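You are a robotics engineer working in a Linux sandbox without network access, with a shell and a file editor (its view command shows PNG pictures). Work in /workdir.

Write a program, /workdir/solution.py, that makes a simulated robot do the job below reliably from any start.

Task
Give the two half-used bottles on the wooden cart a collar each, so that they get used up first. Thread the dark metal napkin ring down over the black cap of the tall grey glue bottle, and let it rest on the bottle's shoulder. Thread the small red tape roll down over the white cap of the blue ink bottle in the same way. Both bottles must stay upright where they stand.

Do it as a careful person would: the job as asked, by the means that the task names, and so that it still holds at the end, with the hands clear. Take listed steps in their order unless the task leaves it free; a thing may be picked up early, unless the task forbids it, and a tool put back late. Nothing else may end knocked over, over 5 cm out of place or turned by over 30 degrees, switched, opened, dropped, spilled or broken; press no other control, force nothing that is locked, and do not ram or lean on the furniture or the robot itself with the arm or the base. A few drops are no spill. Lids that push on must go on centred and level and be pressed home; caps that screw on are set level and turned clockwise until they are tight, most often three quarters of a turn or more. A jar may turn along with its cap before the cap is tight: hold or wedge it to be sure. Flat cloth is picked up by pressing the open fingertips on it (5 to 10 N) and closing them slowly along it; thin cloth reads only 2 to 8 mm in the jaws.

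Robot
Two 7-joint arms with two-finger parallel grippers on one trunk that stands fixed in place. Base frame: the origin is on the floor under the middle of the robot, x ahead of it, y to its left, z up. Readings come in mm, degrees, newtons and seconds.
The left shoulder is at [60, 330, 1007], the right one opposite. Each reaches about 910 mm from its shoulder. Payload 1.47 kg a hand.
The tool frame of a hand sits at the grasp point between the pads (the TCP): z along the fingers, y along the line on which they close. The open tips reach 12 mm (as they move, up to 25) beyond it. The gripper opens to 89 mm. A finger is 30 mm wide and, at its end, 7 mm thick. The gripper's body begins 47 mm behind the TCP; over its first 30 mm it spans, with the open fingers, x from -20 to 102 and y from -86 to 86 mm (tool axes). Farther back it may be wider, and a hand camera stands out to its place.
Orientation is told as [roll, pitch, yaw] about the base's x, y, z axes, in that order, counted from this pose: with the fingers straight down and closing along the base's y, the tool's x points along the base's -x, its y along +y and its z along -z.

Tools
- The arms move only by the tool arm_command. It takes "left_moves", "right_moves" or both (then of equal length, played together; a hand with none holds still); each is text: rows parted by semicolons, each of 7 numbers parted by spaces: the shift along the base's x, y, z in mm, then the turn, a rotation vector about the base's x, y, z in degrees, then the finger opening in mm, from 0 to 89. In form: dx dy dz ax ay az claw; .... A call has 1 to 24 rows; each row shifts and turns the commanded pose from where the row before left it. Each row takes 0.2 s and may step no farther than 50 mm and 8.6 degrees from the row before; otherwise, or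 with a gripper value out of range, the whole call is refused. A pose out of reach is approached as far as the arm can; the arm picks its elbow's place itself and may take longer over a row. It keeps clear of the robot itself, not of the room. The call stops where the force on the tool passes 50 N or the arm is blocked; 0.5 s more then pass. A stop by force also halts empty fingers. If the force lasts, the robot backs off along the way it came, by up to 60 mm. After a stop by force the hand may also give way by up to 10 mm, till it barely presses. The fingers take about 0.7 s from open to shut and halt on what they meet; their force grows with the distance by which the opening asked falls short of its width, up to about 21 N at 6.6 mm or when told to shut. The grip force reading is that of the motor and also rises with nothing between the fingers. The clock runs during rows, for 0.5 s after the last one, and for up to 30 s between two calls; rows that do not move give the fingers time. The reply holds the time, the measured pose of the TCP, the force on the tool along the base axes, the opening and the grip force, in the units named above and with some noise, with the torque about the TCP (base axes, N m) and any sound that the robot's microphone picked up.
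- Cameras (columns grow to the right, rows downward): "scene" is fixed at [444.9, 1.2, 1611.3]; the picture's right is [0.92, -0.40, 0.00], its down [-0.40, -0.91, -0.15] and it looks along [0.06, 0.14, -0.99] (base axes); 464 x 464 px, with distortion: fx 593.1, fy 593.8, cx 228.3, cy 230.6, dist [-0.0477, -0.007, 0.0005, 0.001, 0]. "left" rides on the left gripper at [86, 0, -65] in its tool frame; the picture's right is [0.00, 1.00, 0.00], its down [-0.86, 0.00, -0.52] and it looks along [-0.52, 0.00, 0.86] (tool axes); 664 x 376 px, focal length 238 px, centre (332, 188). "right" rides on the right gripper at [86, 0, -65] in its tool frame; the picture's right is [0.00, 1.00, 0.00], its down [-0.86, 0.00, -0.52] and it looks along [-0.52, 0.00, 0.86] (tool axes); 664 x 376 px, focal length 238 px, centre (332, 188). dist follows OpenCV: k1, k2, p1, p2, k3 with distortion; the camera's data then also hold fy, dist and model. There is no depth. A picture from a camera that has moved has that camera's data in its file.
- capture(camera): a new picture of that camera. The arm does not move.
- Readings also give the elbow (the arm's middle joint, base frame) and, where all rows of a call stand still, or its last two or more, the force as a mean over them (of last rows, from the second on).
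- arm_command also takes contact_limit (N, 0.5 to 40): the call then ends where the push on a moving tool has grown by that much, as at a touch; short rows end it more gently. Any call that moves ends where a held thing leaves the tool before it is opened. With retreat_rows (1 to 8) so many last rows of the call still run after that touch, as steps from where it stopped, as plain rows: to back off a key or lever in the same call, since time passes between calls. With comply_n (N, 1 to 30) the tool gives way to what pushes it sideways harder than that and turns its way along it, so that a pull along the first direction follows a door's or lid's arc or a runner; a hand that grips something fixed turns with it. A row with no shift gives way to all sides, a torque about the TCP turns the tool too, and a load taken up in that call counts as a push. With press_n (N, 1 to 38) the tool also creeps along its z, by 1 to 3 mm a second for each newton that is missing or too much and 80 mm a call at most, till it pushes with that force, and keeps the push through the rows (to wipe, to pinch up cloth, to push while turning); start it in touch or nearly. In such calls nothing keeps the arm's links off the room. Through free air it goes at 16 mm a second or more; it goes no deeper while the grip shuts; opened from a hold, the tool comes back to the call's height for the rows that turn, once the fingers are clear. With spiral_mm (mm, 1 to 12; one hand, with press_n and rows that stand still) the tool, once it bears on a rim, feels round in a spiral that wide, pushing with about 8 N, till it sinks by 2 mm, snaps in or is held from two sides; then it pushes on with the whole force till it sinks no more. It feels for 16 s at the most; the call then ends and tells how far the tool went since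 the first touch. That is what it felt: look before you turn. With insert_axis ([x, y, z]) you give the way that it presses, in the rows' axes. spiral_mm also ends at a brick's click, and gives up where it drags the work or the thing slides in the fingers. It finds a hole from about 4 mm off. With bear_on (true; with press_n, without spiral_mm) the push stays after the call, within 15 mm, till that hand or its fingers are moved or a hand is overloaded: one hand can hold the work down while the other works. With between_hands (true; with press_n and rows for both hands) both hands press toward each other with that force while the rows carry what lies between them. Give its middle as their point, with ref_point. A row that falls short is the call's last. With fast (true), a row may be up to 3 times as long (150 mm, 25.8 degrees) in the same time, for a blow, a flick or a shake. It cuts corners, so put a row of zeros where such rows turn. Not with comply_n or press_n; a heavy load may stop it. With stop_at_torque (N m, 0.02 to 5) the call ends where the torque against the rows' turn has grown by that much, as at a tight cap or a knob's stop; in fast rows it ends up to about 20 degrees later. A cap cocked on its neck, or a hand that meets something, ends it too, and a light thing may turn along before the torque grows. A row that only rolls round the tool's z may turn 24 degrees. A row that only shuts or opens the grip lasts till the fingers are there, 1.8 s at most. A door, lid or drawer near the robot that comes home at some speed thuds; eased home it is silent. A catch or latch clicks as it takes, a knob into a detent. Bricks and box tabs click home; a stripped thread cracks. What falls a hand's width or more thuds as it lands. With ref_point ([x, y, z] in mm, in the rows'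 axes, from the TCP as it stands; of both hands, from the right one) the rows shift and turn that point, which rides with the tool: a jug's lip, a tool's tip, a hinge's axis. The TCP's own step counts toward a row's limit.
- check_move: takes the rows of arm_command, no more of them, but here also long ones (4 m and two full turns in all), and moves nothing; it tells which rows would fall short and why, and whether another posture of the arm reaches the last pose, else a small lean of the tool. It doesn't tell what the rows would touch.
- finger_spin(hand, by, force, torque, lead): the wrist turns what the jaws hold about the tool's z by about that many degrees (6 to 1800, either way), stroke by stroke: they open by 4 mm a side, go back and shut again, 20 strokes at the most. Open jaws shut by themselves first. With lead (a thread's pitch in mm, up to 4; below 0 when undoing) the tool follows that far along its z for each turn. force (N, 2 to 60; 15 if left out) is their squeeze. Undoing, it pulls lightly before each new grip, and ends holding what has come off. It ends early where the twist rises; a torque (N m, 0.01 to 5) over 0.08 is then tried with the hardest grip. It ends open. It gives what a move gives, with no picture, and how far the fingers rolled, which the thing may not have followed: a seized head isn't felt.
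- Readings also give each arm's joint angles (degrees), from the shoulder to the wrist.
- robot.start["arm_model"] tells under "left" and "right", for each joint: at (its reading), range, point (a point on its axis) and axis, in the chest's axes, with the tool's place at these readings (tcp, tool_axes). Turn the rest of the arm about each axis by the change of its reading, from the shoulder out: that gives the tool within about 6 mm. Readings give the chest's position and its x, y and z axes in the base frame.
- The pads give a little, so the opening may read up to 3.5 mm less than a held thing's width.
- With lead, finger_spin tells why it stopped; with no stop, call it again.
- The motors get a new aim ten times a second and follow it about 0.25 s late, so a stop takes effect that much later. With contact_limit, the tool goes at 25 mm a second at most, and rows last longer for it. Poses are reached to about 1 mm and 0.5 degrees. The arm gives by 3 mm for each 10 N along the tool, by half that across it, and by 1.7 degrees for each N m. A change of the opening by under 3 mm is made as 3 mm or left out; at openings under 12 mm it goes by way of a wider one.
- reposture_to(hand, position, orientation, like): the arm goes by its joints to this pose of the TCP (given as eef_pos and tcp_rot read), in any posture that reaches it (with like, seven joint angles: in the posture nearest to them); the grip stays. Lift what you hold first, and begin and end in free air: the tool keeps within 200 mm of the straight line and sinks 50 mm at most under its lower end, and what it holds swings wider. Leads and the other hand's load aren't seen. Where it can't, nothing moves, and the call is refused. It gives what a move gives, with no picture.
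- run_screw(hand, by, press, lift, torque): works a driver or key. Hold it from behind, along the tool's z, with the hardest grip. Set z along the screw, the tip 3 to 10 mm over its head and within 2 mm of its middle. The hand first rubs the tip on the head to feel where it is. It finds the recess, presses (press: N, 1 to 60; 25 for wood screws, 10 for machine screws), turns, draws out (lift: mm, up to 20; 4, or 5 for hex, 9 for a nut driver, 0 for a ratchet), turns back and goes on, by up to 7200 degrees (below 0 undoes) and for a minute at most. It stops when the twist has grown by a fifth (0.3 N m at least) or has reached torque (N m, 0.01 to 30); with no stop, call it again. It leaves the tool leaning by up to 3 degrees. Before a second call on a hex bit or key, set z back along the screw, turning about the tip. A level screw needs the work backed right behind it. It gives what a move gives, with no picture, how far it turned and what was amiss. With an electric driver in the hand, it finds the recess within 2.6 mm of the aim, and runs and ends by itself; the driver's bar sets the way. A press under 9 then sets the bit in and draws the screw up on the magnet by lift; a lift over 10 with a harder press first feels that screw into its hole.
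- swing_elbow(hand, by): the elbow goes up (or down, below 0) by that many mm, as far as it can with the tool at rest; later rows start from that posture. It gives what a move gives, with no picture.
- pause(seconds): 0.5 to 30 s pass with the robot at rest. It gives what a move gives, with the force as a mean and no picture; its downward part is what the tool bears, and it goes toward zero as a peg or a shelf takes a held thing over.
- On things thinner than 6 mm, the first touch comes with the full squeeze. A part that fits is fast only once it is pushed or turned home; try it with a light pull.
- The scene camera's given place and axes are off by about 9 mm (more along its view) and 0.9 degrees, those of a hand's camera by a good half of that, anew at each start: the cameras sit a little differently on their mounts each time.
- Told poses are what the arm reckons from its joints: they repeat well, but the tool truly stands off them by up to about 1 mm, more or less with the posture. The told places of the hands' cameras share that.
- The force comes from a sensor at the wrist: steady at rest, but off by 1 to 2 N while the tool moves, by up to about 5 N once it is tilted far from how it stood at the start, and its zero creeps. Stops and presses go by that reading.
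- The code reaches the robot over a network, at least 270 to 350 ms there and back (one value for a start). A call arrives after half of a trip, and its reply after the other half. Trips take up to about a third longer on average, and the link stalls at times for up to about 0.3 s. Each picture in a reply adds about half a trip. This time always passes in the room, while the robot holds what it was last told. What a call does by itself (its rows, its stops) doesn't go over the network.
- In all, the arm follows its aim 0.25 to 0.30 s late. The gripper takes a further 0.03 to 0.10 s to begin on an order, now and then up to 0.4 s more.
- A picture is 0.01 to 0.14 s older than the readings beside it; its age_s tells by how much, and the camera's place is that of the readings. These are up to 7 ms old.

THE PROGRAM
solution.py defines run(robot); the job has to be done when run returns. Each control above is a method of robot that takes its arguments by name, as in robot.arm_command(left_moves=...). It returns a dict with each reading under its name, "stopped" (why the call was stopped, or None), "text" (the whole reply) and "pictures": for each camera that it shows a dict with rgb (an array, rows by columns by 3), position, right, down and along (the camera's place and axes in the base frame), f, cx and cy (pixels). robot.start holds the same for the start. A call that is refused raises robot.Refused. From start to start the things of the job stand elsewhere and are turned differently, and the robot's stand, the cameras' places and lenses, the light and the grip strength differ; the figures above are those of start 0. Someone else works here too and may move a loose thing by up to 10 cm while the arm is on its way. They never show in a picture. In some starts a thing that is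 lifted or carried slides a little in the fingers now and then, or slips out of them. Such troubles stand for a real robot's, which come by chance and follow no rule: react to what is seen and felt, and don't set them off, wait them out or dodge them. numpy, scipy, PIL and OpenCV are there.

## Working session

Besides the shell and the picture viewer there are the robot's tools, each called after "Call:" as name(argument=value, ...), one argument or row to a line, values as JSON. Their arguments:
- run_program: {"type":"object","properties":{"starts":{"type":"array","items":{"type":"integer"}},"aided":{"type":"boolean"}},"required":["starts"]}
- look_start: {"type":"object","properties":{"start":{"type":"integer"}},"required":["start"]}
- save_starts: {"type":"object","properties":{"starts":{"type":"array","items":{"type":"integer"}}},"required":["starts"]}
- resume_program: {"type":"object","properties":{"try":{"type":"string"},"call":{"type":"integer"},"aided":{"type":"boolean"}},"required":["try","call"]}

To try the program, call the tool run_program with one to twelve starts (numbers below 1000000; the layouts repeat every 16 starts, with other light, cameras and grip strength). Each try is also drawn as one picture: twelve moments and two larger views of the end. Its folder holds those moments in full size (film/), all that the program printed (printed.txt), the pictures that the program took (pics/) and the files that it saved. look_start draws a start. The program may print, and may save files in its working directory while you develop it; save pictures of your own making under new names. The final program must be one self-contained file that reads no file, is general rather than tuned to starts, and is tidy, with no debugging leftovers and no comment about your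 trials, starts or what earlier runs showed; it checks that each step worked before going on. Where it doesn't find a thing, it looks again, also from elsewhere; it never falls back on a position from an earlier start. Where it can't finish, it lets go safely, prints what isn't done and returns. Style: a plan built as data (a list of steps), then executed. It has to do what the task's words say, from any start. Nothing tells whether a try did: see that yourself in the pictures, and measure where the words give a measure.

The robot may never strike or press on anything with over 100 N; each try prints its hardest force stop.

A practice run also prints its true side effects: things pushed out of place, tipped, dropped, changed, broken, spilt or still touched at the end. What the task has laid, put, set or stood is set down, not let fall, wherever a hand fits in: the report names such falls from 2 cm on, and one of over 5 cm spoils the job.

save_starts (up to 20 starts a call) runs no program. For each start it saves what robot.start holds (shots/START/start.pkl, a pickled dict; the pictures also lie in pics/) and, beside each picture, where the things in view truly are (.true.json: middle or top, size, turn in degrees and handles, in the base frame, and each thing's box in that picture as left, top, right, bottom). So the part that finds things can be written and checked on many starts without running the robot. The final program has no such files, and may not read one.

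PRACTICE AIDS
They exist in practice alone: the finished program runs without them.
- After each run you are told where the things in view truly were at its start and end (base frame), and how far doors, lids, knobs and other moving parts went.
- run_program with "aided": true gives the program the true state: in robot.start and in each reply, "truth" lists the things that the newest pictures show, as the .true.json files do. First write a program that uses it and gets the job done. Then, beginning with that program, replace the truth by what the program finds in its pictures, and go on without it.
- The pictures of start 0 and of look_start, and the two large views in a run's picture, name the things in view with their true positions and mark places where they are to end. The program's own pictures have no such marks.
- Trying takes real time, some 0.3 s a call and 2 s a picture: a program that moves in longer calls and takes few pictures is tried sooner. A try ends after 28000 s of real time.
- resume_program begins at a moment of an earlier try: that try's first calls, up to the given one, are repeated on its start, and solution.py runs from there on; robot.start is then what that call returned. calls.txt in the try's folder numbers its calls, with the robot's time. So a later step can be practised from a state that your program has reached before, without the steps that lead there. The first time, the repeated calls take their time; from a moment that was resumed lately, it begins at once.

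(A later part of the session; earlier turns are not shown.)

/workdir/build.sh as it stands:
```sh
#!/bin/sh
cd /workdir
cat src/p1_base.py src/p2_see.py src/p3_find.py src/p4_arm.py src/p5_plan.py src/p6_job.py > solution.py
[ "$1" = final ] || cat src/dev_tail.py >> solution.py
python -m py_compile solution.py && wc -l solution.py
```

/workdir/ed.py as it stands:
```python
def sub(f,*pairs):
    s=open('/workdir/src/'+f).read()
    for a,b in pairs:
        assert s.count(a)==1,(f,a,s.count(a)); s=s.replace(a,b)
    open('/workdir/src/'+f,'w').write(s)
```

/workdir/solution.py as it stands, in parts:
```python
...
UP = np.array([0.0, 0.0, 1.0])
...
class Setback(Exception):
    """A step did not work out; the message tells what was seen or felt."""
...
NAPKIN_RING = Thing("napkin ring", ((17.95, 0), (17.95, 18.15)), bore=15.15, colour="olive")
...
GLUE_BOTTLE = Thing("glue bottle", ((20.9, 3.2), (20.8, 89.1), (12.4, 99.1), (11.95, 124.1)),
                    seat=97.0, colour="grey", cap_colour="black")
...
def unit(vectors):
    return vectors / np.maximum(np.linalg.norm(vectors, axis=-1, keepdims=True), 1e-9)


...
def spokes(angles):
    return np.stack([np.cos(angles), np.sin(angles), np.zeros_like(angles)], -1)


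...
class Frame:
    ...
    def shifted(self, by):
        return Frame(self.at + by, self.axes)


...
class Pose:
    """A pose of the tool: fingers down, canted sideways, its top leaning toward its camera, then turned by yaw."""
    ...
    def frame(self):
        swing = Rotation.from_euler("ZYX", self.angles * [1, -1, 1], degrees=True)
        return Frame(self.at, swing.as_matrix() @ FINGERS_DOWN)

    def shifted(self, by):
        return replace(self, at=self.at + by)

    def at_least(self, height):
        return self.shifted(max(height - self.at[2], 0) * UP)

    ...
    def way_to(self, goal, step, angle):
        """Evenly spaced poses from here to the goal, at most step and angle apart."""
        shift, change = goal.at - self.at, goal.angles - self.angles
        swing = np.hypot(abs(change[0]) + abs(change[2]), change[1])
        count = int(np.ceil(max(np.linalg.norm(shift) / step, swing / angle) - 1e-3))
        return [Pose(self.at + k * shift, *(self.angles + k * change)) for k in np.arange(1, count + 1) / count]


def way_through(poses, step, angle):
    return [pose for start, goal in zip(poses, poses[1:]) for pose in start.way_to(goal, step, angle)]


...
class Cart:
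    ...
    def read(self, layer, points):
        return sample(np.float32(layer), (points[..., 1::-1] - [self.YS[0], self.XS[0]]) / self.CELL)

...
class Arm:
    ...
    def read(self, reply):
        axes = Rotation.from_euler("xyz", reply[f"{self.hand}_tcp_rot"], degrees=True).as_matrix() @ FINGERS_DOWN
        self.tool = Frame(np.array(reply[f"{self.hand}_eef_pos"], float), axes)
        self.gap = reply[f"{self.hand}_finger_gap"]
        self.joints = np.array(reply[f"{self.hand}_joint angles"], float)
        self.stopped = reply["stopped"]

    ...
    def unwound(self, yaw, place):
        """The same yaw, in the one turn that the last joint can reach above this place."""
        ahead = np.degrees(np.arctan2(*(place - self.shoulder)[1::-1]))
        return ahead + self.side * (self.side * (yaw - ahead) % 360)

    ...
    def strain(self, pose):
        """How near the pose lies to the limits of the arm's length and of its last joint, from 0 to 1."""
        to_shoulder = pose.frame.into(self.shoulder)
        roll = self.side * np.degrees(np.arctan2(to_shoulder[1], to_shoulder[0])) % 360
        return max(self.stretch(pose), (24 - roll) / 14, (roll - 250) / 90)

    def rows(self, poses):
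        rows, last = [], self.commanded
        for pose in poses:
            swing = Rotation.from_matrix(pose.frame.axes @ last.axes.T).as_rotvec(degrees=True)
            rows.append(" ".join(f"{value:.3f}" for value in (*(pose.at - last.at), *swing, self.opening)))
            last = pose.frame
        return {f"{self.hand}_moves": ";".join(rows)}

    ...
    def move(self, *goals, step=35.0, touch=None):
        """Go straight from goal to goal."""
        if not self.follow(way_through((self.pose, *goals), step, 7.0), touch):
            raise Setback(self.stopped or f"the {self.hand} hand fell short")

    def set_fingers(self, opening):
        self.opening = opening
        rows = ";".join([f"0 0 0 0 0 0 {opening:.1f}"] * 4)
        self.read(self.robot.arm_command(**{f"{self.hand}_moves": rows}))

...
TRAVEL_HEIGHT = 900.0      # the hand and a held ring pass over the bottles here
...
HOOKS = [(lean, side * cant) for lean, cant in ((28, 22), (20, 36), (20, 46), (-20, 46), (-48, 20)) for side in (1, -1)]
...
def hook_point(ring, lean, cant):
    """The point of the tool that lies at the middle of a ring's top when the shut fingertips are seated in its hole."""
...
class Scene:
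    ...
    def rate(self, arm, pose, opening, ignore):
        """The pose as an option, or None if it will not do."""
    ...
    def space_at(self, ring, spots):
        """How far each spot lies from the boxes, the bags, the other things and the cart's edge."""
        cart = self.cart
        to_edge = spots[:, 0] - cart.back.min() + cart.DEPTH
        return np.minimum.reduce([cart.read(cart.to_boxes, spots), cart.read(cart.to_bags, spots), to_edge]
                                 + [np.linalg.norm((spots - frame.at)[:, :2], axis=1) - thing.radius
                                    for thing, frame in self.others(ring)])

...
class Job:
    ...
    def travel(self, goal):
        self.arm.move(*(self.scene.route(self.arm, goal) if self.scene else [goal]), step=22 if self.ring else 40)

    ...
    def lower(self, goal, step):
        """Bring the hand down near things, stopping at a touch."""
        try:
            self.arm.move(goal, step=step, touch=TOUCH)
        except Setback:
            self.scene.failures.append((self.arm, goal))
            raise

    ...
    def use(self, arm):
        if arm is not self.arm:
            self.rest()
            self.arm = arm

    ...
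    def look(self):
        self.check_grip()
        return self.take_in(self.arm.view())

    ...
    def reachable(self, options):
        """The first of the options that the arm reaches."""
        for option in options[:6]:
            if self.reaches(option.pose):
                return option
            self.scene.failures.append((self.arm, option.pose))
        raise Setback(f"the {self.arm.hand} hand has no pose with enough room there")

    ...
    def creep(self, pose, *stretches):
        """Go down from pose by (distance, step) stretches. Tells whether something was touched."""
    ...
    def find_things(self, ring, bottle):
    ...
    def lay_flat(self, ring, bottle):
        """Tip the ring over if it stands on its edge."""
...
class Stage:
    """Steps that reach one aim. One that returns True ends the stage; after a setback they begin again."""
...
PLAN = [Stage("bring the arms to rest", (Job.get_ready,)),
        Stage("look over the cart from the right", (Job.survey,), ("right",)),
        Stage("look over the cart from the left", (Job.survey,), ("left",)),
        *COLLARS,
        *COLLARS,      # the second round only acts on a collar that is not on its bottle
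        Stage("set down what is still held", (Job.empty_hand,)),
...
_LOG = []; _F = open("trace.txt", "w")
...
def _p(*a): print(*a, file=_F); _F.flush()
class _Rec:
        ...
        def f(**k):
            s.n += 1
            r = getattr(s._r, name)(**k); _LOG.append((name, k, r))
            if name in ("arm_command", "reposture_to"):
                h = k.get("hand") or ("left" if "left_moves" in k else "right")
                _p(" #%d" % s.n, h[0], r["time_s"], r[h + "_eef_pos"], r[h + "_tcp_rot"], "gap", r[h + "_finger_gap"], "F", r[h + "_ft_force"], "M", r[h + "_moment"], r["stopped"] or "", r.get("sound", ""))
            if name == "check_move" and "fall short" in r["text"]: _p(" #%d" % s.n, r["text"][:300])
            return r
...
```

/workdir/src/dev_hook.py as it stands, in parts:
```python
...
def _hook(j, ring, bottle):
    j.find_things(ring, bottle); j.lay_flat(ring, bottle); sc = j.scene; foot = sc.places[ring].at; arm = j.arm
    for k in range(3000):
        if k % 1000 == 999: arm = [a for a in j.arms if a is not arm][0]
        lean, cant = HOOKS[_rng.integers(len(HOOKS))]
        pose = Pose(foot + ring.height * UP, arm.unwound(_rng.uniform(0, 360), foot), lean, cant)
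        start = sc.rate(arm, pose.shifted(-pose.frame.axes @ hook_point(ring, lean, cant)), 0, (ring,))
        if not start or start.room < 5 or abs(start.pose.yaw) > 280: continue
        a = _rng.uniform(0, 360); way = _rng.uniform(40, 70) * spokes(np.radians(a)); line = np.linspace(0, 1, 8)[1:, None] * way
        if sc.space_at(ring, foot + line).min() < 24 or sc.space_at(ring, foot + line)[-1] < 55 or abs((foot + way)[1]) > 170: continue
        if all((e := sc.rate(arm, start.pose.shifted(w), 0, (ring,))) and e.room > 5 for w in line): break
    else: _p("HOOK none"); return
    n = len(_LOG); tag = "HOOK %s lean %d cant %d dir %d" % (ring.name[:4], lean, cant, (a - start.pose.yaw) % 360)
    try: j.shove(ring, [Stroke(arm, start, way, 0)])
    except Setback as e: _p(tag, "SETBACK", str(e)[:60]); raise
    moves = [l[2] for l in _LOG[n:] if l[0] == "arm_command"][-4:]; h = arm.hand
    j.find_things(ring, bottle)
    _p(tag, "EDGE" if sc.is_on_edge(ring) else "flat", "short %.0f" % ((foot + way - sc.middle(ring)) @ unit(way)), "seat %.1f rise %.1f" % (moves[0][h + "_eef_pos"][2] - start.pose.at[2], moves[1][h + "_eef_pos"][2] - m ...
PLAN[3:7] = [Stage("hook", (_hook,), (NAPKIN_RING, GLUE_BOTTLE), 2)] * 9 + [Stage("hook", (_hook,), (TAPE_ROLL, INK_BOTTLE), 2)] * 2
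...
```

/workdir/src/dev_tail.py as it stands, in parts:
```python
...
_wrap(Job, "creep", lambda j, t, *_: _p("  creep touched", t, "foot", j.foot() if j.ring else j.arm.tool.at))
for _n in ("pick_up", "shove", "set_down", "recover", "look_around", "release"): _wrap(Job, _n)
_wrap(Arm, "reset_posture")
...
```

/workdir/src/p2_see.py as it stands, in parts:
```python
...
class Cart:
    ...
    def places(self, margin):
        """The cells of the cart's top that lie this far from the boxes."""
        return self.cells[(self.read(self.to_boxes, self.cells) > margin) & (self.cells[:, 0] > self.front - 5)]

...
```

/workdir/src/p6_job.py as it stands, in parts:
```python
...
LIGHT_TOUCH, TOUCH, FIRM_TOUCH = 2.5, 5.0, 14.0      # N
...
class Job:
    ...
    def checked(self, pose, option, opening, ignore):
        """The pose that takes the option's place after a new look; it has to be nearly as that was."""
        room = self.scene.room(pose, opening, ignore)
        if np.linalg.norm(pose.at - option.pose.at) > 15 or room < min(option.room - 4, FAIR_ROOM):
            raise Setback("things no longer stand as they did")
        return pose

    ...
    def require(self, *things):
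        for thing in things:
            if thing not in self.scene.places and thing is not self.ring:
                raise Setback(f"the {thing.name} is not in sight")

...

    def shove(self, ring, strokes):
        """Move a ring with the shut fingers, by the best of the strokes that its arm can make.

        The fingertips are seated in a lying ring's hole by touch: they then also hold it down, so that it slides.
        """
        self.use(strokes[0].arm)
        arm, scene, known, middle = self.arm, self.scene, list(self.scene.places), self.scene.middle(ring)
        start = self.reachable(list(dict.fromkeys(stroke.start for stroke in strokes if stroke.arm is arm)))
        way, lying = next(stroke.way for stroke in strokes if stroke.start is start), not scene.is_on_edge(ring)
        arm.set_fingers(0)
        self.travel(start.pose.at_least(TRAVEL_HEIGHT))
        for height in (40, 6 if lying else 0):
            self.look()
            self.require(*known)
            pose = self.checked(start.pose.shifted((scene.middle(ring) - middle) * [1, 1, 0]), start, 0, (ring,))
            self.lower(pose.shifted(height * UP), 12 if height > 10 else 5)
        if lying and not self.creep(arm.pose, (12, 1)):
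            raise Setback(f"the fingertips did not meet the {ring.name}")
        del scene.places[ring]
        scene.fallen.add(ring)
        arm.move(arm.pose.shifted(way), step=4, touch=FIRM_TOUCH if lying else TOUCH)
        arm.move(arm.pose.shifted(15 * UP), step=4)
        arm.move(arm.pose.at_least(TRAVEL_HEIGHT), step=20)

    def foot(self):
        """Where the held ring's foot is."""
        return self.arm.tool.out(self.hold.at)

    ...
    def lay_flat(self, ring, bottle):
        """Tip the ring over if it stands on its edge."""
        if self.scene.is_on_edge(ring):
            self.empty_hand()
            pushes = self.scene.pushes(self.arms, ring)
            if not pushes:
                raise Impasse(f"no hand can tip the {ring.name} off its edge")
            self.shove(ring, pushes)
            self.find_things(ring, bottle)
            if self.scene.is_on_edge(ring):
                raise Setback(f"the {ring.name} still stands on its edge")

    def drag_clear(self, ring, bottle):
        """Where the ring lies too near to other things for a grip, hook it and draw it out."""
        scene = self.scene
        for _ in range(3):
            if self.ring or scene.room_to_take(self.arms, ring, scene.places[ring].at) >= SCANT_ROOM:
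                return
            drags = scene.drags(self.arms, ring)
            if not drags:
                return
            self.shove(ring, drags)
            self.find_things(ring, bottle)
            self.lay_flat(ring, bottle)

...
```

```bash
cd /workdir && cat > src/dev_hook2.py <<'EOF'

# ---- hook time course
_rng = np.random.default_rng(int(_tm.time()))
def _hook(j, ring, bottle):
    j.find_things(ring, bottle); j.lay_flat(ring, bottle); sc = j.scene; foot = sc.places[ring].at; arm = j.arm
    for k in range(3000):
        if k % 1000 == 999: arm = [a for a in j.arms if a is not arm][0]
        lean, cant = HOOKS[_rng.integers(len(HOOKS))]
        pose = Pose(foot + ring.height * UP, arm.unwound(_rng.uniform(0, 360), foot), lean, cant)
        start = sc.rate(arm, pose.shifted(-pose.frame.axes @ hook_point(ring, lean, cant)), 0, (ring,))
        if not start or start.room < 5 or abs(start.pose.yaw) > 280: continue
        a = _rng.uniform(0, 360); way = 72 * spokes(np.radians(a)); line = np.linspace(0, 1, 8)[1:, None] * way
        if sc.space_at(ring, foot + line).min() < 24 or sc.space_at(ring, foot + line)[-1] < 55 or abs((foot + way)[1]) > 170: continue
        if all((e := sc.rate(arm, start.pose.shifted(w), 0, (ring,))) and e.room > 5 for w in line): break
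    else: _p("HOOK none"); return
    j.use(arm); j.reachable([start]); arm.set_fingers(0); j.travel(start.pose.at_least(900))
    for height in (40, 6):
        j.look(); pose = start.pose.shifted((sc.places[ring].at - foot) * [1, 1, 0]); j.lower(pose.shifted(height * UP), 10)
    j.creep(arm.pose, (12, 1)); z0 = arm.tool.at[2]; h = arm.hand; p0 = arm.pose; o = []
    F0 = np.array(arm.robot.pause(seconds=.5)[h + "_ft_force"]); foot = sc.places[ring].at
    for k in range(1, 7):
        arm.commanded = arm.pose.frame; goal = p0.shifted(way * k / 6)
        arm.read(arm.robot.arm_command(**arm.rows(arm.pose.way_to(goal, 4, 7)))); arm.pose = goal
        F = np.array(_LOG[-1][2][h + "_ft_force"]) - F0; r = arm.robot.capture(camera=h)
        t = [t for t in r["truth"] if t["name"] == "napkin ring"]
        o.append("%.1f(%.1f/%.1f %s)" % (arm.tool.at[2] - z0, -F @ unit(way), F[2], t and "t%s s%.0f" % (t[0].get("tilt"), (foot + way * k / 6 - t[0]["centre"]) @ unit(way))))
    _p("HOOK lean %d cant %d dir %d seat %.1f" % (lean, cant, (a - start.pose.yaw) % 360, z0 - start.pose.at[2]), *o)
    del sc.places[ring]; sc.fallen.add(ring); arm.move(arm.pose.shifted(15 * UP), step=4); arm.move(arm.pose.at_least(900), step=20)
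PLAN[3:7] = [Stage("hook", (_hook,), (NAPKIN_RING, GLUE_BOTTLE), 2)] * 10
def print(*a, **k): "file" in k and k["file"].write(" ".join(map(str, a)) + "\n")
EOF
./build.sh && cat src/dev_hook2.py >> solution.py && python -m py_compile solution.py
```

```text
1523 solution.py
```

Call:
run_program(
  starts=[1132,1134],
  aided=true,
)

```text
start 1132: the program ran to its end; ended at 1019 s after 582 calls; force stops 0; side effects: ring tipped; picture: runs/019_start1132/film.png
truly, at the start (base frame, mm): napkin ring middle [658.0, -128.0, 739.0], turned -13.0 degrees; glue bottle middle [508.0, -81.0, 792.0], turned 118.0 degrees; paper tape roll middle [511.0, 178.0, 737.0], turned -147.0 degrees; ink bottle middle [493.0, 51.0, 777.0], turned -122.0 degrees; small keepsake box lid middle [820.0, 100.0, 945.0], turned -90.0 degrees
truly, at the end (base frame, mm): napkin ring middle [577.0, 88.0, 747.0], turned -106.0 degrees; glue bottle middle [508.0, -81.0, 792.0], turned 118.0 degrees; paper tape roll middle [511.0, 178.0, 737.0], turned -147.0 degrees; ink bottle middle [493.0, 51.0, 777.0], turned -122.0 degrees; flat gift bag middle [574.0, -372.0, 754.0], turned -84.0 degrees; flat gift bag middle [570.0, -372.0, 747.0], turned -95.0 degrees; flat gift bag middle [571.0, -367.0, 740.0], turned -92.0 degrees; flat gift bag middle [572.0, -371.0, 733.0], turned -84.0 degrees; gift card middle [785.0, -240.0, 930.0], turned -100.0 degrees; card box lid middle [785.0, -195.0, 911.0], turned -90.0 degrees
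truly, parts that move: cart pull out tray slides from 0 (shut) to 260 (open) mm: 0 at the start, 0 to 0 on the way, 0 at the end

start 1134: the program ran to its end; ended at 945 s after 528 calls; force stops 0; side effects: none; picture: runs/019_start1134/film.png
truly, at the start (base frame, mm): napkin ring middle [671.0, -24.0, 739.0], turned -141.0 degrees; glue bottle middle [741.0, -96.0, 792.0], turned -26.0 degrees; paper tape roll middle [622.0, 57.0, 737.0], turned -65.0 degrees; ink bottle middle [711.0, 190.0, 777.0], turned 134.0 degrees
truly, at the end (base frame, mm): napkin ring middle [667.0, -33.0, 739.0], turned 50.0 degrees; glue bottle middle [741.0, -96.0, 792.0], turned -26.0 degrees; paper tape roll middle [622.0, 57.0, 737.0], turned -65.0 degrees; ink bottle middle [711.0, 190.0, 777.0], turned 134.0 degrees; flat gift bag middle [674.0, -322.0, 754.0], turned -84.0 degrees; flat gift bag middle [670.0, -322.0, 747.0], turned -95.0 degrees; flat gift bag middle [671.0, -317.0, 740.0], turned -92.0 degrees; flat gift bag middle [672.0, -321.0, 733.0], turned -84.0 degrees
truly, parts that move: cart pull out tray slides from 0 (shut) to 260 (open) mm: 0 at the start, 0 to 0 on the way, 0 at the end
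```

```bash
cd /workdir && grep -hE "^HOOK|^SAY|fall short" runs/019_*/trace.txt | cut -c1-220
```

```text
HOOK lean -48 cant -20 dir 63 seat 0.5 1.0(1.6/1.8 t11 s5) 2.0(2.5/3.6 t19 s7) 2.9(3.1/4.5 t30 s12) 3.1(3.1/5.3 t36 s12) 3.3(3.4/4.4 t39 s13) 3.2(3.1/5.0 t42 s14)
SAY Setback the right hand fell short
HOOK lean 28 cant 22 dir 183 seat -1.2 0.4(0.2/-0.2 t0 s-2) 0.3(0.3/0.5 t0 s-0) 0.3(0.5/0.6 t0 s-1) 0.2(0.4/1.3 t0 s-0) 0.4(0.2/0.0 t0 s-1) 0.5(0.2/0.9 t0 s5)
SAY Setback the right hand fell short
 #73 right hand would fall short: row 1 (row 1: the arm is stretched; short by 9.0 mm and 0.0 degrees; another posture of the arm reaches the last pose)
SAY Setback the right hand has no pose with enough room there
HOOK lean 20 cant 36 dir 215 seat -0.6 1.5(1.7/2.2 t9 s2) 2.8(2.3/3.8 t13 s5) 3.1(2.5/4.6 t15 s7) 3.6(3.6/6.3 t17 s7) 4.2(3.4/6.3 t20 s7) 4.2(4.0/7.0 t26 s7)
SAY Setback the right hand fell short
HOOK lean 28 cant 22 dir 23 seat -1.1 1.7(1.3/2.1 t11 s7) 2.3(2.5/3.9 t19 s11) 2.8(2.9/4.7 t23 s13) 3.7(3.5/6.1 t29 s15) 3.9(3.7/6.2 t32 s16) 4.3(3.5/6.0 t36 s18)
SAY Setback the right hand fell short
HOOK lean 20 cant 36 dir 356 seat -1.2 1.5(0.7/2.1 t16 s7) 1.6(0.9/2.8 t39 s12) 0.1(-0.0/-0.1 t55 s18) 0.6(-0.0/-0.2 t78 s22) 0.9(-0.1/-0.2 t90 s31) 0.7(-0.0/-0.2 t90 s43)
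SAY Setback the right hand fell short
HOOK lean 28 cant 22 dir 223 seat -1.7 0.3(0.5/0.2 t180 s-0) 0.1(0.4/1.0 t180 s0) -0.1(0.1/0.2 t180 s0) 0.3(0.2/-0.1 []) -0.1(0.8/1.6 t180 s-1) 0.2(0.1/0.2 t180 s0)
SAY Setback the left hand fell short
HOOK lean -48 cant 20 dir 268 seat 0.9 0.8(0.8/1.7 t175 s5) 2.0(2.0/3.9 t165 s7) 3.1(2.1/5.8 t148 s12) 3.0(3.3/5.8 t142 s14) 3.0(3.0/6.0 t141 s13) 3.0(3.3/6.7 t139 s15)
SAY Setback the left hand fell short
HOOK lean -20 cant -46 dir 226 seat 0.1 1.0(1.1/2.3 t179 s8) 1.7(2.1/4.5 t176 s10) 2.4(2.3/5.0 t173 s12) 3.9(4.1/8.5 t155 s17) 3.5(3.9/8.7 t141 s19) 2.7(2.6/5.8 t129 s20)
SAY Setback the left hand fell short
HOOK lean 20 cant 36 dir 220 seat -1.0 1.3(0.9/2.6 t176 s1) 2.0(1.7/2.8 t173 s3) 2.6(2.6/4.5 t170 s6) 3.5(2.8/6.1 t165 s9) 4.1(2.9/5.9 t161 s10) 4.6(3.5/7.1 t157 s10)
SAY Setback the left hand fell short
HOOK lean 20 cant 46 dir 357 seat 0.1 1.0(1.3/1.4 t165 s5) 1.5(0.9/3.5 t148 s12) 0.3(0.0/1.3 t125 s16) 0.2(0.3/-0.8 t105 s21) -0.2(-0.0/-0.7 t90 s29) -0.3(0.1/-0.6 t90 s41)
SAY Setback the left hand fell short
HOOK lean 20 cant 46 dir 144 seat -0.6 0.6(0.4/2.1 t0 s-0) 0.6(1.1/2.8 t0 s0) 0.5(1.3/3.2 t0 s0) 0.6(0.8/1.4 t0 s1) 0.3(0.5/1.8 t0 s1) 0.4(1.1/2.0 t0 s1)
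SAY Setback the right hand fell short
HOOK lean 28 cant 22 dir 285 seat -0.9 1.1(0.6/1.3 t0 s2) 1.4(1.1/2.5 t0 s3) 1.3(0.8/3.1 t0 s4) 2.4(1.8/3.2 t14 s5) 3.6(0.8/5.6 t34 s10) 3.2(1.8/4.0 t50 s12)
SAY Setback the right hand fell short
HOOK lean -20 cant 46 dir 95 seat 0.7 0.4(0.5/1.7 t0 s6) 0.5(1.1/2.5 t0 s8) 0.7(1.8/3.5 t0 s8) 1.0(1.5/3.5 t0 s9) 1.3(1.3/3.9 t0 s8) 1.2(1.8/4.7 t0 s8)
SAY Setback the right hand fell short
HOOK lean -20 cant 46 dir 269 seat 0.1 1.8(1.4/2.3 t18 s2) 2.4(0.6/2.7 t43 s6) 0.5(0.5/1.4 t64 s9) 1.4(0.1/-0.1 t82 s15) 1.2(0.4/-0.3 t90 s24) 1.0(0.3/0.0 t90 s36)
SAY Setback the right hand fell short
HOOK lean 28 cant -22 dir 153 seat -2.1 0.4(0.4/0.3 t180 s1) 0.2(0.6/1.0 t180 s1) 0.0(0.2/0.9 t180 s1) 0.3(0.1/-0.5 t180 s1) 0.4(0.4/-0.3 t180 s2) 0.1(0.3/-0.7 t180 s2)
SAY Setback the right hand fell short
HOOK lean -20 cant 46 dir 311 seat 0.6 1.6(1.4/2.1 t172 s1) 2.2(2.1/3.2 t168 s3) 2.5(2.0/3.1 t164 s4) 2.7(2.8/4.6 t158 s7) 3.3(2.8/4.8 t145 s8) 3.2(2.6/4.2 t132 s9)
SAY Setback the right hand fell short
HOOK lean -20 cant 46 dir 252 seat 0.5 1.6(0.8/1.5 t160 s4) 1.2(-0.1/2.0 t133 s8) -0.7(0.0/-1.0 t113 s13) -0.1(-0.3/-1.0 t94 s19) 0.0(-0.3/-1.2 t90 s30) 0.1(-0.3/-1.1 t90 s42)
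SAY Setback the left hand fell short
HOOK lean -48 cant 20 dir 150 seat -1.3 0.2(-0.3/0.2 t0 s0) 0.2(-0.2/0.6 t0 s0) 0.2(-0.0/1.2 t0 s0) 0.1(0.5/1.7 t0 s1) 0.1(-0.1/1.2 t0 s0) 0.6(0.6/2.1 t1 s1)
SAY Setback the left hand fell short
HOOK lean 20 cant 36 dir 245 seat -0.9 1.6(1.6/2.1 t6 s1) 2.4(1.9/3.5 t11 s3) 3.5(2.7/4.5 t20 s7) 3.7(2.8/5.9 t37 s10) 3.4(2.4/3.7 t46 s9) 2.4(1.5/3.6 t58 s9)
SAY Setback the left hand fell short
HOOK lean 20 cant 36 dir 69 seat -0.7 0.9(0.4/0.1 t0 s7) 1.3(1.2/1.9 t19 s10) 1.8(1.5/2.5 t24 s12) 2.0(2.3/3.4 t27 s13) 2.1(2.1/3.8 t31 s13) 2.3(2.5/4.0 t33 s14)
SAY Setback the left hand fell short
HOOK lean 20 cant -36 dir 200 seat -0.4 0.7(-0.1/-0.1 t0 s0) -0.4(0.1/0.1 t0 s-0) 0.0(-0.2/-0.2 t0 s1) 0.1(-0.2/-0.1 t0 s0) 0.3(0.0/0.1 t0 s0) 0.0(-0.0/0.5 t0 s1)
SAY Setback the left hand fell short
HOOK lean -48 cant 20 dir 146 seat -0.5 -0.4(0.6/0.4 t0 s0) -0.4(0.1/-0.4 t0 s0) -0.4(0.2/0.2 t0 s0) -0.2(0.1/-0.7 t0 s-0) -0.6(0.4/-0.3 t0 s1) -0.2(0.4/0.2 t0 s-0)
SAY Setback the left hand fell short
HOOK lean -48 cant 20 dir 278 seat -0.6 1.3(1.3/1.9 t7 s5) 2.6(2.0/3.6 t21 s9) 3.5(2.5/5.2 t36 s14) 4.1(3.1/4.7 t40 s15) 4.2(3.2/5.5 t44 s16) 4.3(3.5/5.8 t47 s17)
SAY Setback the left hand fell short
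HOOK lean -48 cant 20 dir 186 seat 1.8 0.7(0.1/0.3 t9 s6) 2.0(1.9/3.6 t16 s9) 2.8(2.4/4.3 t19 s10) 3.5(2.9/4.5 t24 s11) 3.8(3.1/5.7 t27 s13) 4.1(2.5/4.8 t28 s13)
SAY Setback the left hand fell short
HOOK lean -48 cant 20 dir 330 seat 2.2 1.3(1.0/2.0 t17 s7) 2.2(1.6/3.1 t23 s10) 2.7(2.8/4.2 t27 s11) 2.9(2.9/4.9 t29 s12) 3.1(2.6/5.0 t30 s12) 3.2(2.7/4.7 t31 s13)
SAY Setback the left hand fell short
HOOK lean 20 cant -46 dir 9 seat 0.0 1.1(0.1/2.5 t10 s6) 1.2(-0.2/1.9 t35 s11) -0.5(0.1/0.0 t56 s16) 0.3(-0.1/0.0 t78 s21) 0.0(-0.2/-0.1 t90 s29) 0.2(-0.3/0.2 t90 s41)
SAY Setback the left hand fell short
SAY Setback the napkin ring still stands on its edge
HOOK lean -48 cant 20 dir 84 seat -1.0 0.9(0.4/1.1 t180 s2) 1.0(0.9/1.9 t180 s2) 1.5(1.1/3.1 t178 s4) 1.4(1.2/2.9 t179 s2) 1.5(1.4/3.5 t179 s3) 0.9(0.3/2.0 t180 s1)
SAY Setback the right hand fell short
HOOK lean -48 cant 20 dir 243 seat 0.5 0.3(0.1/-1.1 t180 s3) 0.2(0.2/-0.7 t180 s3) 0.4(0.3/-1.2 t180 s2) 0.1(0.2/-0.9 []) 0.1(0.2/-0.8 t180 s1) 0.3(-0.0/-1.0 [])
SAY Setback the right hand fell short
HOOK lean 20 cant 46 dir 254 seat 0.4 1.3(1.8/2.4 t172 s1) 2.3(1.9/3.3 t161 s4) 2.5(1.0/4.2 t139 s8) 1.6(1.1/2.6 t122 s10) -0.8(-0.1/0.0 t102 s11) 0.3(0.4/-0.4 t90 s16)
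SAY Setback the right hand fell short
SAY Setback the napkin ring still stands on its edge
HOOK lean 28 cant 22 dir 87 seat -1.3 1.3(0.2/1.5 t0 s3) 1.1(1.7/3.3 t0 s3) 1.2(1.2/3.0 t1 s3) 1.1(1.4/3.6 t0 s4) 1.0(1.0/3.3 t0 s3) 1.4(1.9/3.4 t8 s5)
SAY Setback the right hand fell short
HOOK lean -48 cant 20 dir 295 seat 1.5 0.9(1.2/1.8 t9 s4) 2.1(2.1/2.9 t17 s7) 2.9(2.0/3.5 t24 s10) 3.1(2.1/3.3 t31 s11) 3.1(2.3/3.9 t35 s13) 3.4(2.5/4.4 t37 s13)
SAY Setback the right hand fell short
HOOK lean 20 cant 46 dir 328 seat 0.7 1.4(0.3/2.4 t14 s4) 0.7(-0.1/2.0 t43 s8) 0.0(0.1/0.0 t50 s18) 0.2(0.0/-0.1 t83 s19) 0.2(-0.2/-0.1 t90 s29) 0.1(-0.1/0.2 t90 s41)
SAY Setback the right hand fell short
HOOK lean 20 cant -36 dir 49 seat -0.6 1.4(0.9/2.4 t161 s4) 0.8(-0.1/2.7 t134 s8) 0.0(-0.1/-0.2 t116 s13) -0.2(0.0/-0.4 t95 s19) -0.1(-0.3/-0.5 t90 s29) -0.7(0.0/-0.3 t90 s41)
SAY Setback the right hand fell short
SAY Setback stopped in row 5 (right hand): the force on the tool changed by as much as was asked; the commanded pose now l
HOOK lean -20 cant 46 dir 75 seat 0.2 0.4(0.6/0.3 t0 s2) 1.0(0.7/1.0 t2 s4) 1.8(2.5/3.3 t9 s8) 2.7(3.1/4.8 t12 s9) 2.9(3.4/5.9 t15 s11) 3.1(3.6/5.5 t16 s11)
SAY Setback the right hand fell short
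HOOK lean 20 cant 46 dir 138 seat 1.0 -0.2(0.1/-0.7 t0 s1) 0.4(0.2/-0.7 t0 s1) 0.2(0.1/1.1 t0 s2) 0.4(0.6/1.5 t0 s2) 0.0(0.9/1.6 t0 s2) 0.3(0.9/1.5 t0 s2)
SAY Setback the right hand fell short
SAY Setback things no longer stand as they did
```

```bash
cd /workdir && cat > src/dev_hook2.py <<'EOF'

# ---- hook sawtooth experiment
_rng = np.random.default_rng(int(_tm.time()))
_H = [(l, s * c) for l, c in ((20, 36), (20, 46), (26, 40), (-26, 42), (-36, 36), (-48, 20)) for s in (1, -1)]
def _hook(j, ring, bottle):
    j.find_things(ring, bottle); j.lay_flat(ring, bottle); sc = j.scene; foot = sc.places[ring].at; arm = j.arm
    for k in range(6000):
        if k % 1500 == 1499: arm = [a for a in j.arms if a is not arm][0]
        lean, cant = _H[_rng.integers(len(_H))]
        pose = Pose(foot + ring.height * UP, arm.unwound(_rng.uniform(0, 360), foot), lean, cant)
        start = sc.rate(arm, pose.shifted(-pose.frame.axes @ hook_point(ring, lean, cant)), 0, (ring,))
        if not start or start.room < 5 or abs(start.pose.yaw) > 280 or arm.strain(start.pose) > .7: continue
        d = _rng.uniform(175, 300); d0 = d; d = d if lean > 0 else 180 - d; a = start.pose.yaw + np.sign(cant) * d
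        way = 60 * spokes(np.radians(a)); line = np.linspace(0, 1, 8)[1:, None] * way
        if sc.space_at(ring, foot + line).min() < 24 or sc.space_at(ring, foot + line)[-1] < 55 or abs((foot + way)[1]) > 170: continue
        if all((e := sc.rate(arm, start.pose.shifted(w), 0, (ring,))) and e.room > 5 for w in line): break
    else: _p("HOOK none"); return
    j.use(arm); j.reachable([start]); arm.set_fingers(0); j.travel(start.pose.at_least(900))
    for height in (40, 6):
        j.look(); pose = start.pose.shifted((sc.places[ring].at - foot) * [1, 1, 0]); j.lower(pose.shifted(height * UP), 10)
    j.creep(arm.pose, (12, 1)); z0 = arm.tool.at[2]; h = arm.hand; o = []; foot = sc.places[ring].at
    mode = _rng.integers(3); u = unit(way); p0 = arm.pose.shifted(-(3 if mode == 1 else 0) * UP)
    def go(*ps):
        ps = way_through((arm.pose, *ps), 4, 7)
        for i in range(0, len(ps), 24):
            arm.read(arm.robot.arm_command(**arm.rows(ps[i:i + 24]))); arm.pose = ps[i:i + 24][-1]; arm.commanded = arm.pose.frame
    def note(s):
        t = [t for t in arm.robot.capture(camera=h)["truth"] if t["name"] == "napkin ring"]
        o.append("%.1f(%s)" % (arm.tool.at[2] - z0, t and "t%s s%.0f" % (min(t[0].get("tilt"), 180 - t[0].get("tilt")), (foot + u * s - t[0]["centre"]) @ u)))
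    go(p0, p0.shifted(.1 * u))
    for s0 in (0, 30):
        if mode == 1: go(p0.shifted(u * (s0 + 30)))
        elif mode == 0: go(*[p0.shifted(u * s) for s in (s0 + 17, s0 + 10, s0 + 27, s0 + 20, s0 + 37, s0 + 30)])
        else: go(*[p0.shifted(u * s + z * UP) for s, z in ((s0 + 15, 0), (s0 + 15, 7), (s0 + 10, 7), (s0 + 10, 0), (s0 + 25, 0), (s0 + 25, 7), (s0 + 20, 7), (s0 + 20, 0), (s0 + 35, 0), (s0 + 35, 7), (s0 + 30, 7), (s0 + 30, 0))])
        note(s0 + 30)
    go(arm.pose.shifted(20 * UP)); note(60)
    _p("HOOK", ["saw", "press", "hop"][mode], "lean %d cant %d dir %d seat %.1f" % (lean, abs(cant), d0, z0 - start.pose.at[2]), *o)
    del sc.places[ring]; sc.fallen.add(ring); arm.move(arm.pose.at_least(900), step=20)
PLAN[3:7] = [Stage("hook", (_hook,), (NAPKIN_RING, GLUE_BOTTLE), 2)] * 18
def print(*a, **k): "file" in k and k["file"].write(" ".join(map(str, a)) + "\n")
EOF
./build.sh && cat src/dev_hook2.py >> solution.py && python -m py_compile solution.py
```

```text
1523 solution.py
```

Call:
run_program(
  starts=[1132,1134,1148],
  aided=true,
)

```text
start 1132: the program ran to its end; ended at 817 s after 385 calls; force stops 0; side effects: none; picture: runs/020_start1132/film.png
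truly, at the start (base frame, mm): napkin ring middle [658.0, -128.0, 739.0], turned -13.0 degrees; glue bottle middle [508.0, -81.0, 792.0], turned 118.0 degrees; paper tape roll middle [511.0, 178.0, 737.0], turned -147.0 degrees; ink bottle middle [493.0, 51.0, 777.0], turned -122.0 degrees; small keepsake box lid middle [820.0, 100.0, 945.0], turned -90.0 degrees
truly, at the end (base frame, mm): napkin ring middle [581.0, 110.0, 739.0], turned 69.0 degrees; glue bottle middle [508.0, -81.0, 792.0], turned 118.0 degrees; paper tape roll middle [511.0, 178.0, 737.0], turned -147.0 degrees; ink bottle middle [493.0, 51.0, 777.0], turned -122.0 degrees; flat gift bag middle [574.0, -372.0, 754.0], turned -84.0 degrees; flat gift bag middle [570.0, -372.0, 747.0], turned -95.0 degrees; flat gift bag middle [571.0, -367.0, 740.0], turned -92.0 degrees; flat gift bag middle [572.0, -371.0, 733.0], turned -84.0 degrees; gift card middle [785.0, -240.0, 930.0], turned -100.0 degrees; card box lid middle [785.0, -195.0, 911.0], turned -90.0 degrees

start 1134: the program ran to its end; ended at 770 s after 362 calls; force stops 0; side effects: none; picture: runs/020_start1134/film.png
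truly, at the start (base frame, mm): napkin ring middle [671.0, -24.0, 739.0], turned -141.0 degrees; glue bottle middle [741.0, -96.0, 792.0], turned -26.0 degrees; paper tape roll middle [622.0, 57.0, 737.0], turned -65.0 degrees; ink bottle middle [711.0, 190.0, 777.0], turned 134.0 degrees
truly, at the end (base frame, mm): napkin ring middle [685.0, -10.0, 739.0], turned -155.0 degrees; glue bottle middle [741.0, -96.0, 792.0], turned -26.0 degrees; paper tape roll middle [622.0, 57.0, 737.0], turned -65.0 degrees; ink bottle middle [711.0, 190.0, 777.0], turned 134.0 degrees; flat gift bag middle [674.0, -322.0, 754.0], turned -84.0 degrees; flat gift bag middle [670.0, -322.0, 747.0], turned -95.0 degrees; flat gift bag middle [671.0, -317.0, 740.0], turned -92.0 degrees; flat gift bag middle [672.0, -321.0, 733.0], turned -84.0 degrees
truly, parts that move: cart pull out tray slides from 0 (shut) to 260 (open) mm: 0 at the start, 0 to 0 on the way, 0 at the end

start 1148: the program ran to its end; ended at 771 s after 361 calls; force stops 0; side effects: none; picture: runs/020_start1148/film.png
truly, at the start (base frame, mm): napkin ring middle [658.0, -128.0, 739.0], turned -13.0 degrees; glue bottle middle [508.0, -81.0, 792.0], turned 118.0 degrees; paper tape roll middle [511.0, 178.0, 737.0], turned -147.0 degrees; ink bottle middle [493.0, 51.0, 777.0], turned -122.0 degrees; card box lid middle [785.0, -195.0, 911.0], turned -90.0 degrees; gift card middle [785.0, -240.0, 930.0], turned -100.0 degrees; flat gift bag middle [574.0, -372.0, 754.0], turned -84.0 degrees; flat gift bag middle [570.0, -372.0, 747.0], turned -95.0 degrees; flat gift bag middle [571.0, -367.0, 740.0], turned -92.0 degrees; flat gift bag middle [572.0, -371.0, 733.0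], turned -84.0 degrees; small keepsake box lid middle [820.0, 100.0, 945.0], turned -90.0 degrees; small keepsake box middle [820.0, 100.0, 907.0], turned -90.0 degrees; card box middle [785.0, -195.0, 828.0], turned -90.0 degrees; keepsake box lid middle [815.0, 100.0, 836.0], turned -90.0 degrees; envelope middle [602.0, -283.0, 661.0], turned -178.0 degrees; booklet middle [607.0, -282.0, 647.0], turned -178.0 degrees
truly, at the end (base frame, mm): napkin ring middle [548.0, 107.0, 739.0], turned -92.0 degrees; glue bottle middle [508.0, -81.0, 792.0], turned 118.0 degrees; paper tape roll middle [511.0, 178.0, 737.0], turned -147.0 degrees; ink bottle middle [493.0, 51.0, 777.0], turned -122.0 degrees; flat gift bag middle [574.0, -372.0, 754.0], turned -84.0 degrees; flat gift bag middle [570.0, -372.0, 747.0], turned -95.0 degrees; flat gift bag middle [571.0, -367.0, 740.0], turned -92.0 degrees; flat gift bag middle [572.0, -371.0, 733.0], turned -84.0 degrees; gift card middle [785.0, -240.0, 930.0], turned -100.0 degrees; card box lid middle [785.0, -195.0, 911.0], turned -90.0 degrees; envelope middle [602.0, -283.0, 661.0], turned -178.0 degrees
```

```bash
cd /workdir && grep -hE "^HOOK" runs/020_*/trace.txt | sort -k2,2 -k4,4n -k6,6n -k8,8n | cut -c6-120; grep -hE "^SAY" runs/020_*/trace.txt | cut -c1-90 | sort | uniq -c
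```

```text
hop lean -48 cant 20 dir 214 seat -1.2 0.3(t0 s-0) 0.6(t0 s0) 20.4(t0 s0)
hop lean -48 cant 20 dir 256 seat -1.5 0.0(t0 s-0) 0.1(t0 s-1) 20.1(t0 s-0)
hop lean -48 cant 20 dir 268 seat -1.5 0.6(t0 s-1) 0.2(t0 s-2) 19.8(t0 s-1)
hop lean -48 cant 20 dir 290 seat -0.2 -0.1(t0 s-2) 0.5(t0 s-2) 20.3(t0 s-2)
hop lean -36 cant 36 dir 229 seat -1.9 0.4(t0 s-1) 0.5(t0 s-2) 20.1(t0 s-2)
hop lean -36 cant 36 dir 232 seat -2.0 1.5(t0 s-3) 1.2(t4 s-2) 20.0(t0 s-2)
hop lean -36 cant 36 dir 287 seat -2.1 1.0(t0 s-0) 0.9(t0 s-1) 20.0(t0 s-1)
hop lean -36 cant 36 dir 295 seat -1.7 0.8(t0 s-1) 0.4(t0 s-1) 20.2(t0 s-1)
hop lean -26 cant 42 dir 188 seat -0.0 0.4(t0 s-5) 0.6(t0 s-6) 19.8(t0 s-6)
hop lean -26 cant 42 dir 255 seat -0.2 0.4(t0 s-3) 0.7(t0 s-3) 20.2(t0 s-3)
hop lean -26 cant 42 dir 255 seat 0.6 1.1(t0 s-3) 0.5(t0 s-4) 20.5(t0 s-4)
hop lean 20 cant 36 dir 258 seat -1.6 0.8(t0 s-5) 0.9(t0 s-4) 20.0(t0 s-4)
hop lean 20 cant 46 dir 227 seat 0.9 0.0(t0 s-4) 0.0(t0 s-6) 20.2(t0 s-6)
hop lean 26 cant 40 dir 175 seat -1.7 1.8(t0 s-4) 1.8(t1 s-6) 20.0(t0 s-5)
hop lean 26 cant 40 dir 218 seat -1.3 1.5(t0 s-5) 1.1(t0 s-4) 20.5(t0 s-4)
hop lean 26 cant 40 dir 281 seat -2.2 4.2(t2 s-4) 1.0(t0 s-1) 20.3(t0 s-1)
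press lean -48 cant 20 dir 198 seat -2.1 1.0(t6 s5) 2.5(t14 s9) 16.9(t0 s6)
press lean -48 cant 20 dir 232 seat -0.9 1.1(t6 s6) 3.1(t18 s12) 16.8(t0 s8)
press lean -48 cant 20 dir 256 seat -1.5 0.3(t3 s3) 1.7(t12 s6) 17.1(t0 s4)
press lean -48 cant 20 dir 264 seat -2.0 -0.4(t0 s4) -0.4(t0 s4) 16.5(t0 s2)
press lean -48 cant 20 dir 279 seat -1.9 0.6(t0 s4) 0.2(t0 s3) 17.4(t0 s2)
press lean -36 cant 36 dir 176 seat -1.2 -0.6(t0 s2) -0.6(t0 s2) 16.8(t0 s-1)
press lean -36 cant 36 dir 177 seat -1.4 -0.2(t0 s-0) -0.5(t0 s-1) 17.0(t0 s-1)
press lean -36 cant 36 dir 218 seat -2.0 0.2(t4 s6) 1.0(t6 s8) 16.6(t0 s3)
press lean -36 cant 36 dir 280 seat -1.9 0.0(t2 s2) 0.2(t1 s2) 17.2(t0 s1)
press lean -36 cant 36 dir 286 seat -1.9 0.0(t1 s1) 0.2(t1 s2) 16.6(t0 s1)
press lean -36 cant 36 dir 289 seat -2.0 0.1(t1 s3) 0.2(t0 s3) 16.8(t0 s2)
press lean -26 cant 42 dir 189 seat -0.8 -0.9(t0 s-0) -1.0(t0 s-1) 17.6(t0 s-3)
press lean -26 cant 42 dir 198 seat 0.0 -1.7(t2 s-1) -1.8(t1 s-1) 16.7(t0 s-2)
press lean -26 cant 42 dir 199 seat -2.0 0.2(t0 s-0) -0.2(t0 s-1) 17.1(t0 s-2)
press lean -26 cant 42 dir 274 seat -1.6 0.9(t13 s4) -0.8(t68 s11) 16.7(t0 s24)
press lean 20 cant 36 dir 258 seat -0.9 -1.0(t0 s-1) -0.9(t0 s-1) 17.2(t0 s-1)
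press lean 20 cant 46 dir 208 seat 0.2 -0.3(t0 s0) -0.5(t0 s0) 16.6(t0 s-1)
press lean 26 cant 40 dir 186 seat -1.5 -0.7(t0 s1) -0.7(t0 s1) 17.2(t0 s-1)
press lean 26 cant 40 dir 227 seat -0.5 -0.8(t1 s0) -1.0(t1 s-1) 17.2(t0 s-2)
saw lean -48 cant 20 dir 190 seat -1.4 0.1(t5 s1) -0.2(t3 s1) 19.2(t0 s0)
saw lean -48 cant 20 dir 256 seat 0.2 0.0(t0 s-1) -0.1(t0 s-2) 20.4(t0 s-1)
saw lean -48 cant 20 dir 257 seat -1.6 1.7(t9 s5) 1.7(t8 s4) 19.8(t0 s5)
saw lean -48 cant 20 dir 267 seat -1.6 0.5(t0 s-1) 0.3(t0 s-2) 20.1(t0 s-1)
saw lean -48 cant 20 dir 285 seat -1.3 -0.5(t0 s-3) -0.4(t0 s-2) 19.9(t0 s-2)
saw lean -48 cant 20 dir 285 seat -2.4 0.1(t0 s-1) 0.4(t0 s-0) 19.8(t0 s-0)
saw lean -48 cant 20 dir 296 seat -0.8 0.1(t0 s1) -0.1(t0 s1) 19.5(t0 s1)
saw lean -48 cant 20 dir 296 seat -1.2 -0.1(t0 s-0) 0.1(t1 s-0) 20.2(t0 s-1)
saw lean -36 cant 36 dir 202 seat -1.5 1.4(t4 s1) 2.2(t8 s1) 19.9(t0 s2)
saw lean -36 cant 36 dir 242 seat -2.4 1.6(t6 s1) 1.7(t7 s2) 20.3(t0 s2)
saw lean -36 cant 36 dir 251 seat -1.7 0.9(t1 s2) 1.9(t9 s3) 20.0(t0 s3)
saw lean -36 cant 36 dir 294 seat -1.5 0.0(t0 s-0) 0.4(t0 s-1) 19.7(t0 s-1)
saw lean -26 cant 42 dir 252 seat -1.1 2.5(t21 s2) 0.3(t57 s7) 20.3(t0 s15)
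saw lean 20 cant 36 dir 175 seat -2.0 0.8(t0 s-3) 1.0(t3 s-4) 19.5(t0 s-4)
saw lean 20 cant 36 dir 235 seat -1.9 0.4(t0 s-4) 0.4(t2 s-3) 20.0(t0 s-3)
saw lean 20 cant 36 dir 242 seat 0.1 2.3(t32 s5) 0.6(t57 s5) 20.0(t0 s12)
saw lean 20 cant 36 dir 259 seat -1.4 0.0(t0 s-5) -0.1(t0 s-4) 19.4(t0 s-4)
saw lean 20 cant 46 dir 211 seat -1.1 0.5(t7 s-2) 0.3(t6 s-2) 20.0(t0 s-2)
saw lean 20 cant 46 dir 290 seat 0.4 -0.1(t49 s13) -0.5(t0 s47) 20.1(t0 s47)
```

```bash
cd /workdir && cat > /tmp/e8.py <<'EOF'
import sys,re; sys.path.insert(0,'/workdir')
from ed import sub
s=open('/workdir/src/p6_job.py').read()
a=s.index('    def shove(self'); b=s.index('    def foot(')
s=s[:a]+'''    def begin_stroke(self, ring, strokes, height):
        """Bring the shut fingers this far over the start of the best stroke that its arm can make. Gives its way."""
        self.use(strokes[0].arm)
        arm, scene, known, middle = self.arm, self.scene, list(self.scene.places), self.scene.middle(ring)
        start = self.reachable(list(dict.fromkeys(stroke.start for stroke in strokes if stroke.arm is arm)))
        arm.set_fingers(0)
        self.travel(start.pose.at_least(TRAVEL_HEIGHT))
        for level, step in ((40, 12), (height, 5)):
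            self.look()
            self.require(*known)
            pose = self.checked(start.pose.shifted((scene.middle(ring) - middle) * [1, 1, 0]), start, 0, (ring,))
            self.lower(pose.shifted(level * UP), step)
        del scene.places[ring]
        scene.fallen.add(ring)
        return next(stroke.way for stroke in strokes if stroke.start is start)

    def end_stroke(self):
        self.arm.move(self.arm.pose.shifted(15 * UP), step=4)
        self.arm.move(self.arm.pose.at_least(TRAVEL_HEIGHT), step=20)

    def topple(self, ring, pushes):
        way = self.begin_stroke(ring, pushes, 0)
        self.lower(self.arm.pose.shifted(way), 4)
        self.end_stroke()

    def drag(self, ring, drags):
        """Draw the hooked ring along in short pulls: it rears up in each, so the hook lifts to let it settle."""
        way = self.begin_stroke(ring, drags, 6)
        if not self.creep(self.arm.pose, (12, 1)):
            raise Setback(f"the fingertips did not meet the {ring.name}")
        seated, overshoot = self.arm.pose, 5 * unit(way)
        pulls = [pose.shifted(by) for pose in seated.way_to(seated.shifted(way), 10.1, 7)
                 for by in (overshoot, overshoot + 7 * UP, 7 * UP, 0 * UP)]
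        self.arm.move(*pulls, step=4, touch=FIRM_TOUCH)
        self.end_stroke()

'''+s[b:]
open('/workdir/src/p6_job.py','w').write(s)
sub('p6_job.py',('self.shove(ring, pushes)','self.topple(ring, pushes)'),('self.shove(ring, drags)','self.drag(ring, drags)'))
sub('dev_tail.py',('"shove",','"topple", "drag",'))
sub('dev_hook.py',('j.shove(ring','j.drag(ring'),('''    moves = [l[2] for l in _LOG[n:] if l[0] == "arm_command"][-4:]; h = arm.hand\n''',''),
(''', "seat %.1f rise %.1f" % (moves[0][h + "_eef_pos"][2] - start.pose.at[2], moves[1][h + "_eef_pos"][2] - moves[0][h + "_eef_pos"][2]), "F", moves[1][h + "_ft_force"])''',', "of %.0f" % np.linalg.norm(way))'),
('* 9 +','* 12 +'),('2)] * 2','2)] * 4'),('abs(start.pose.yaw) > 280','abs(start.pose.yaw) > 280 or arm.strain(start.pose) > .8'))
EOF
python /tmp/e8.py && ./build.sh && cat src/dev_hook.py >> solution.py && python -m py_compile solution.py
```

```text
1535 solution.py
```

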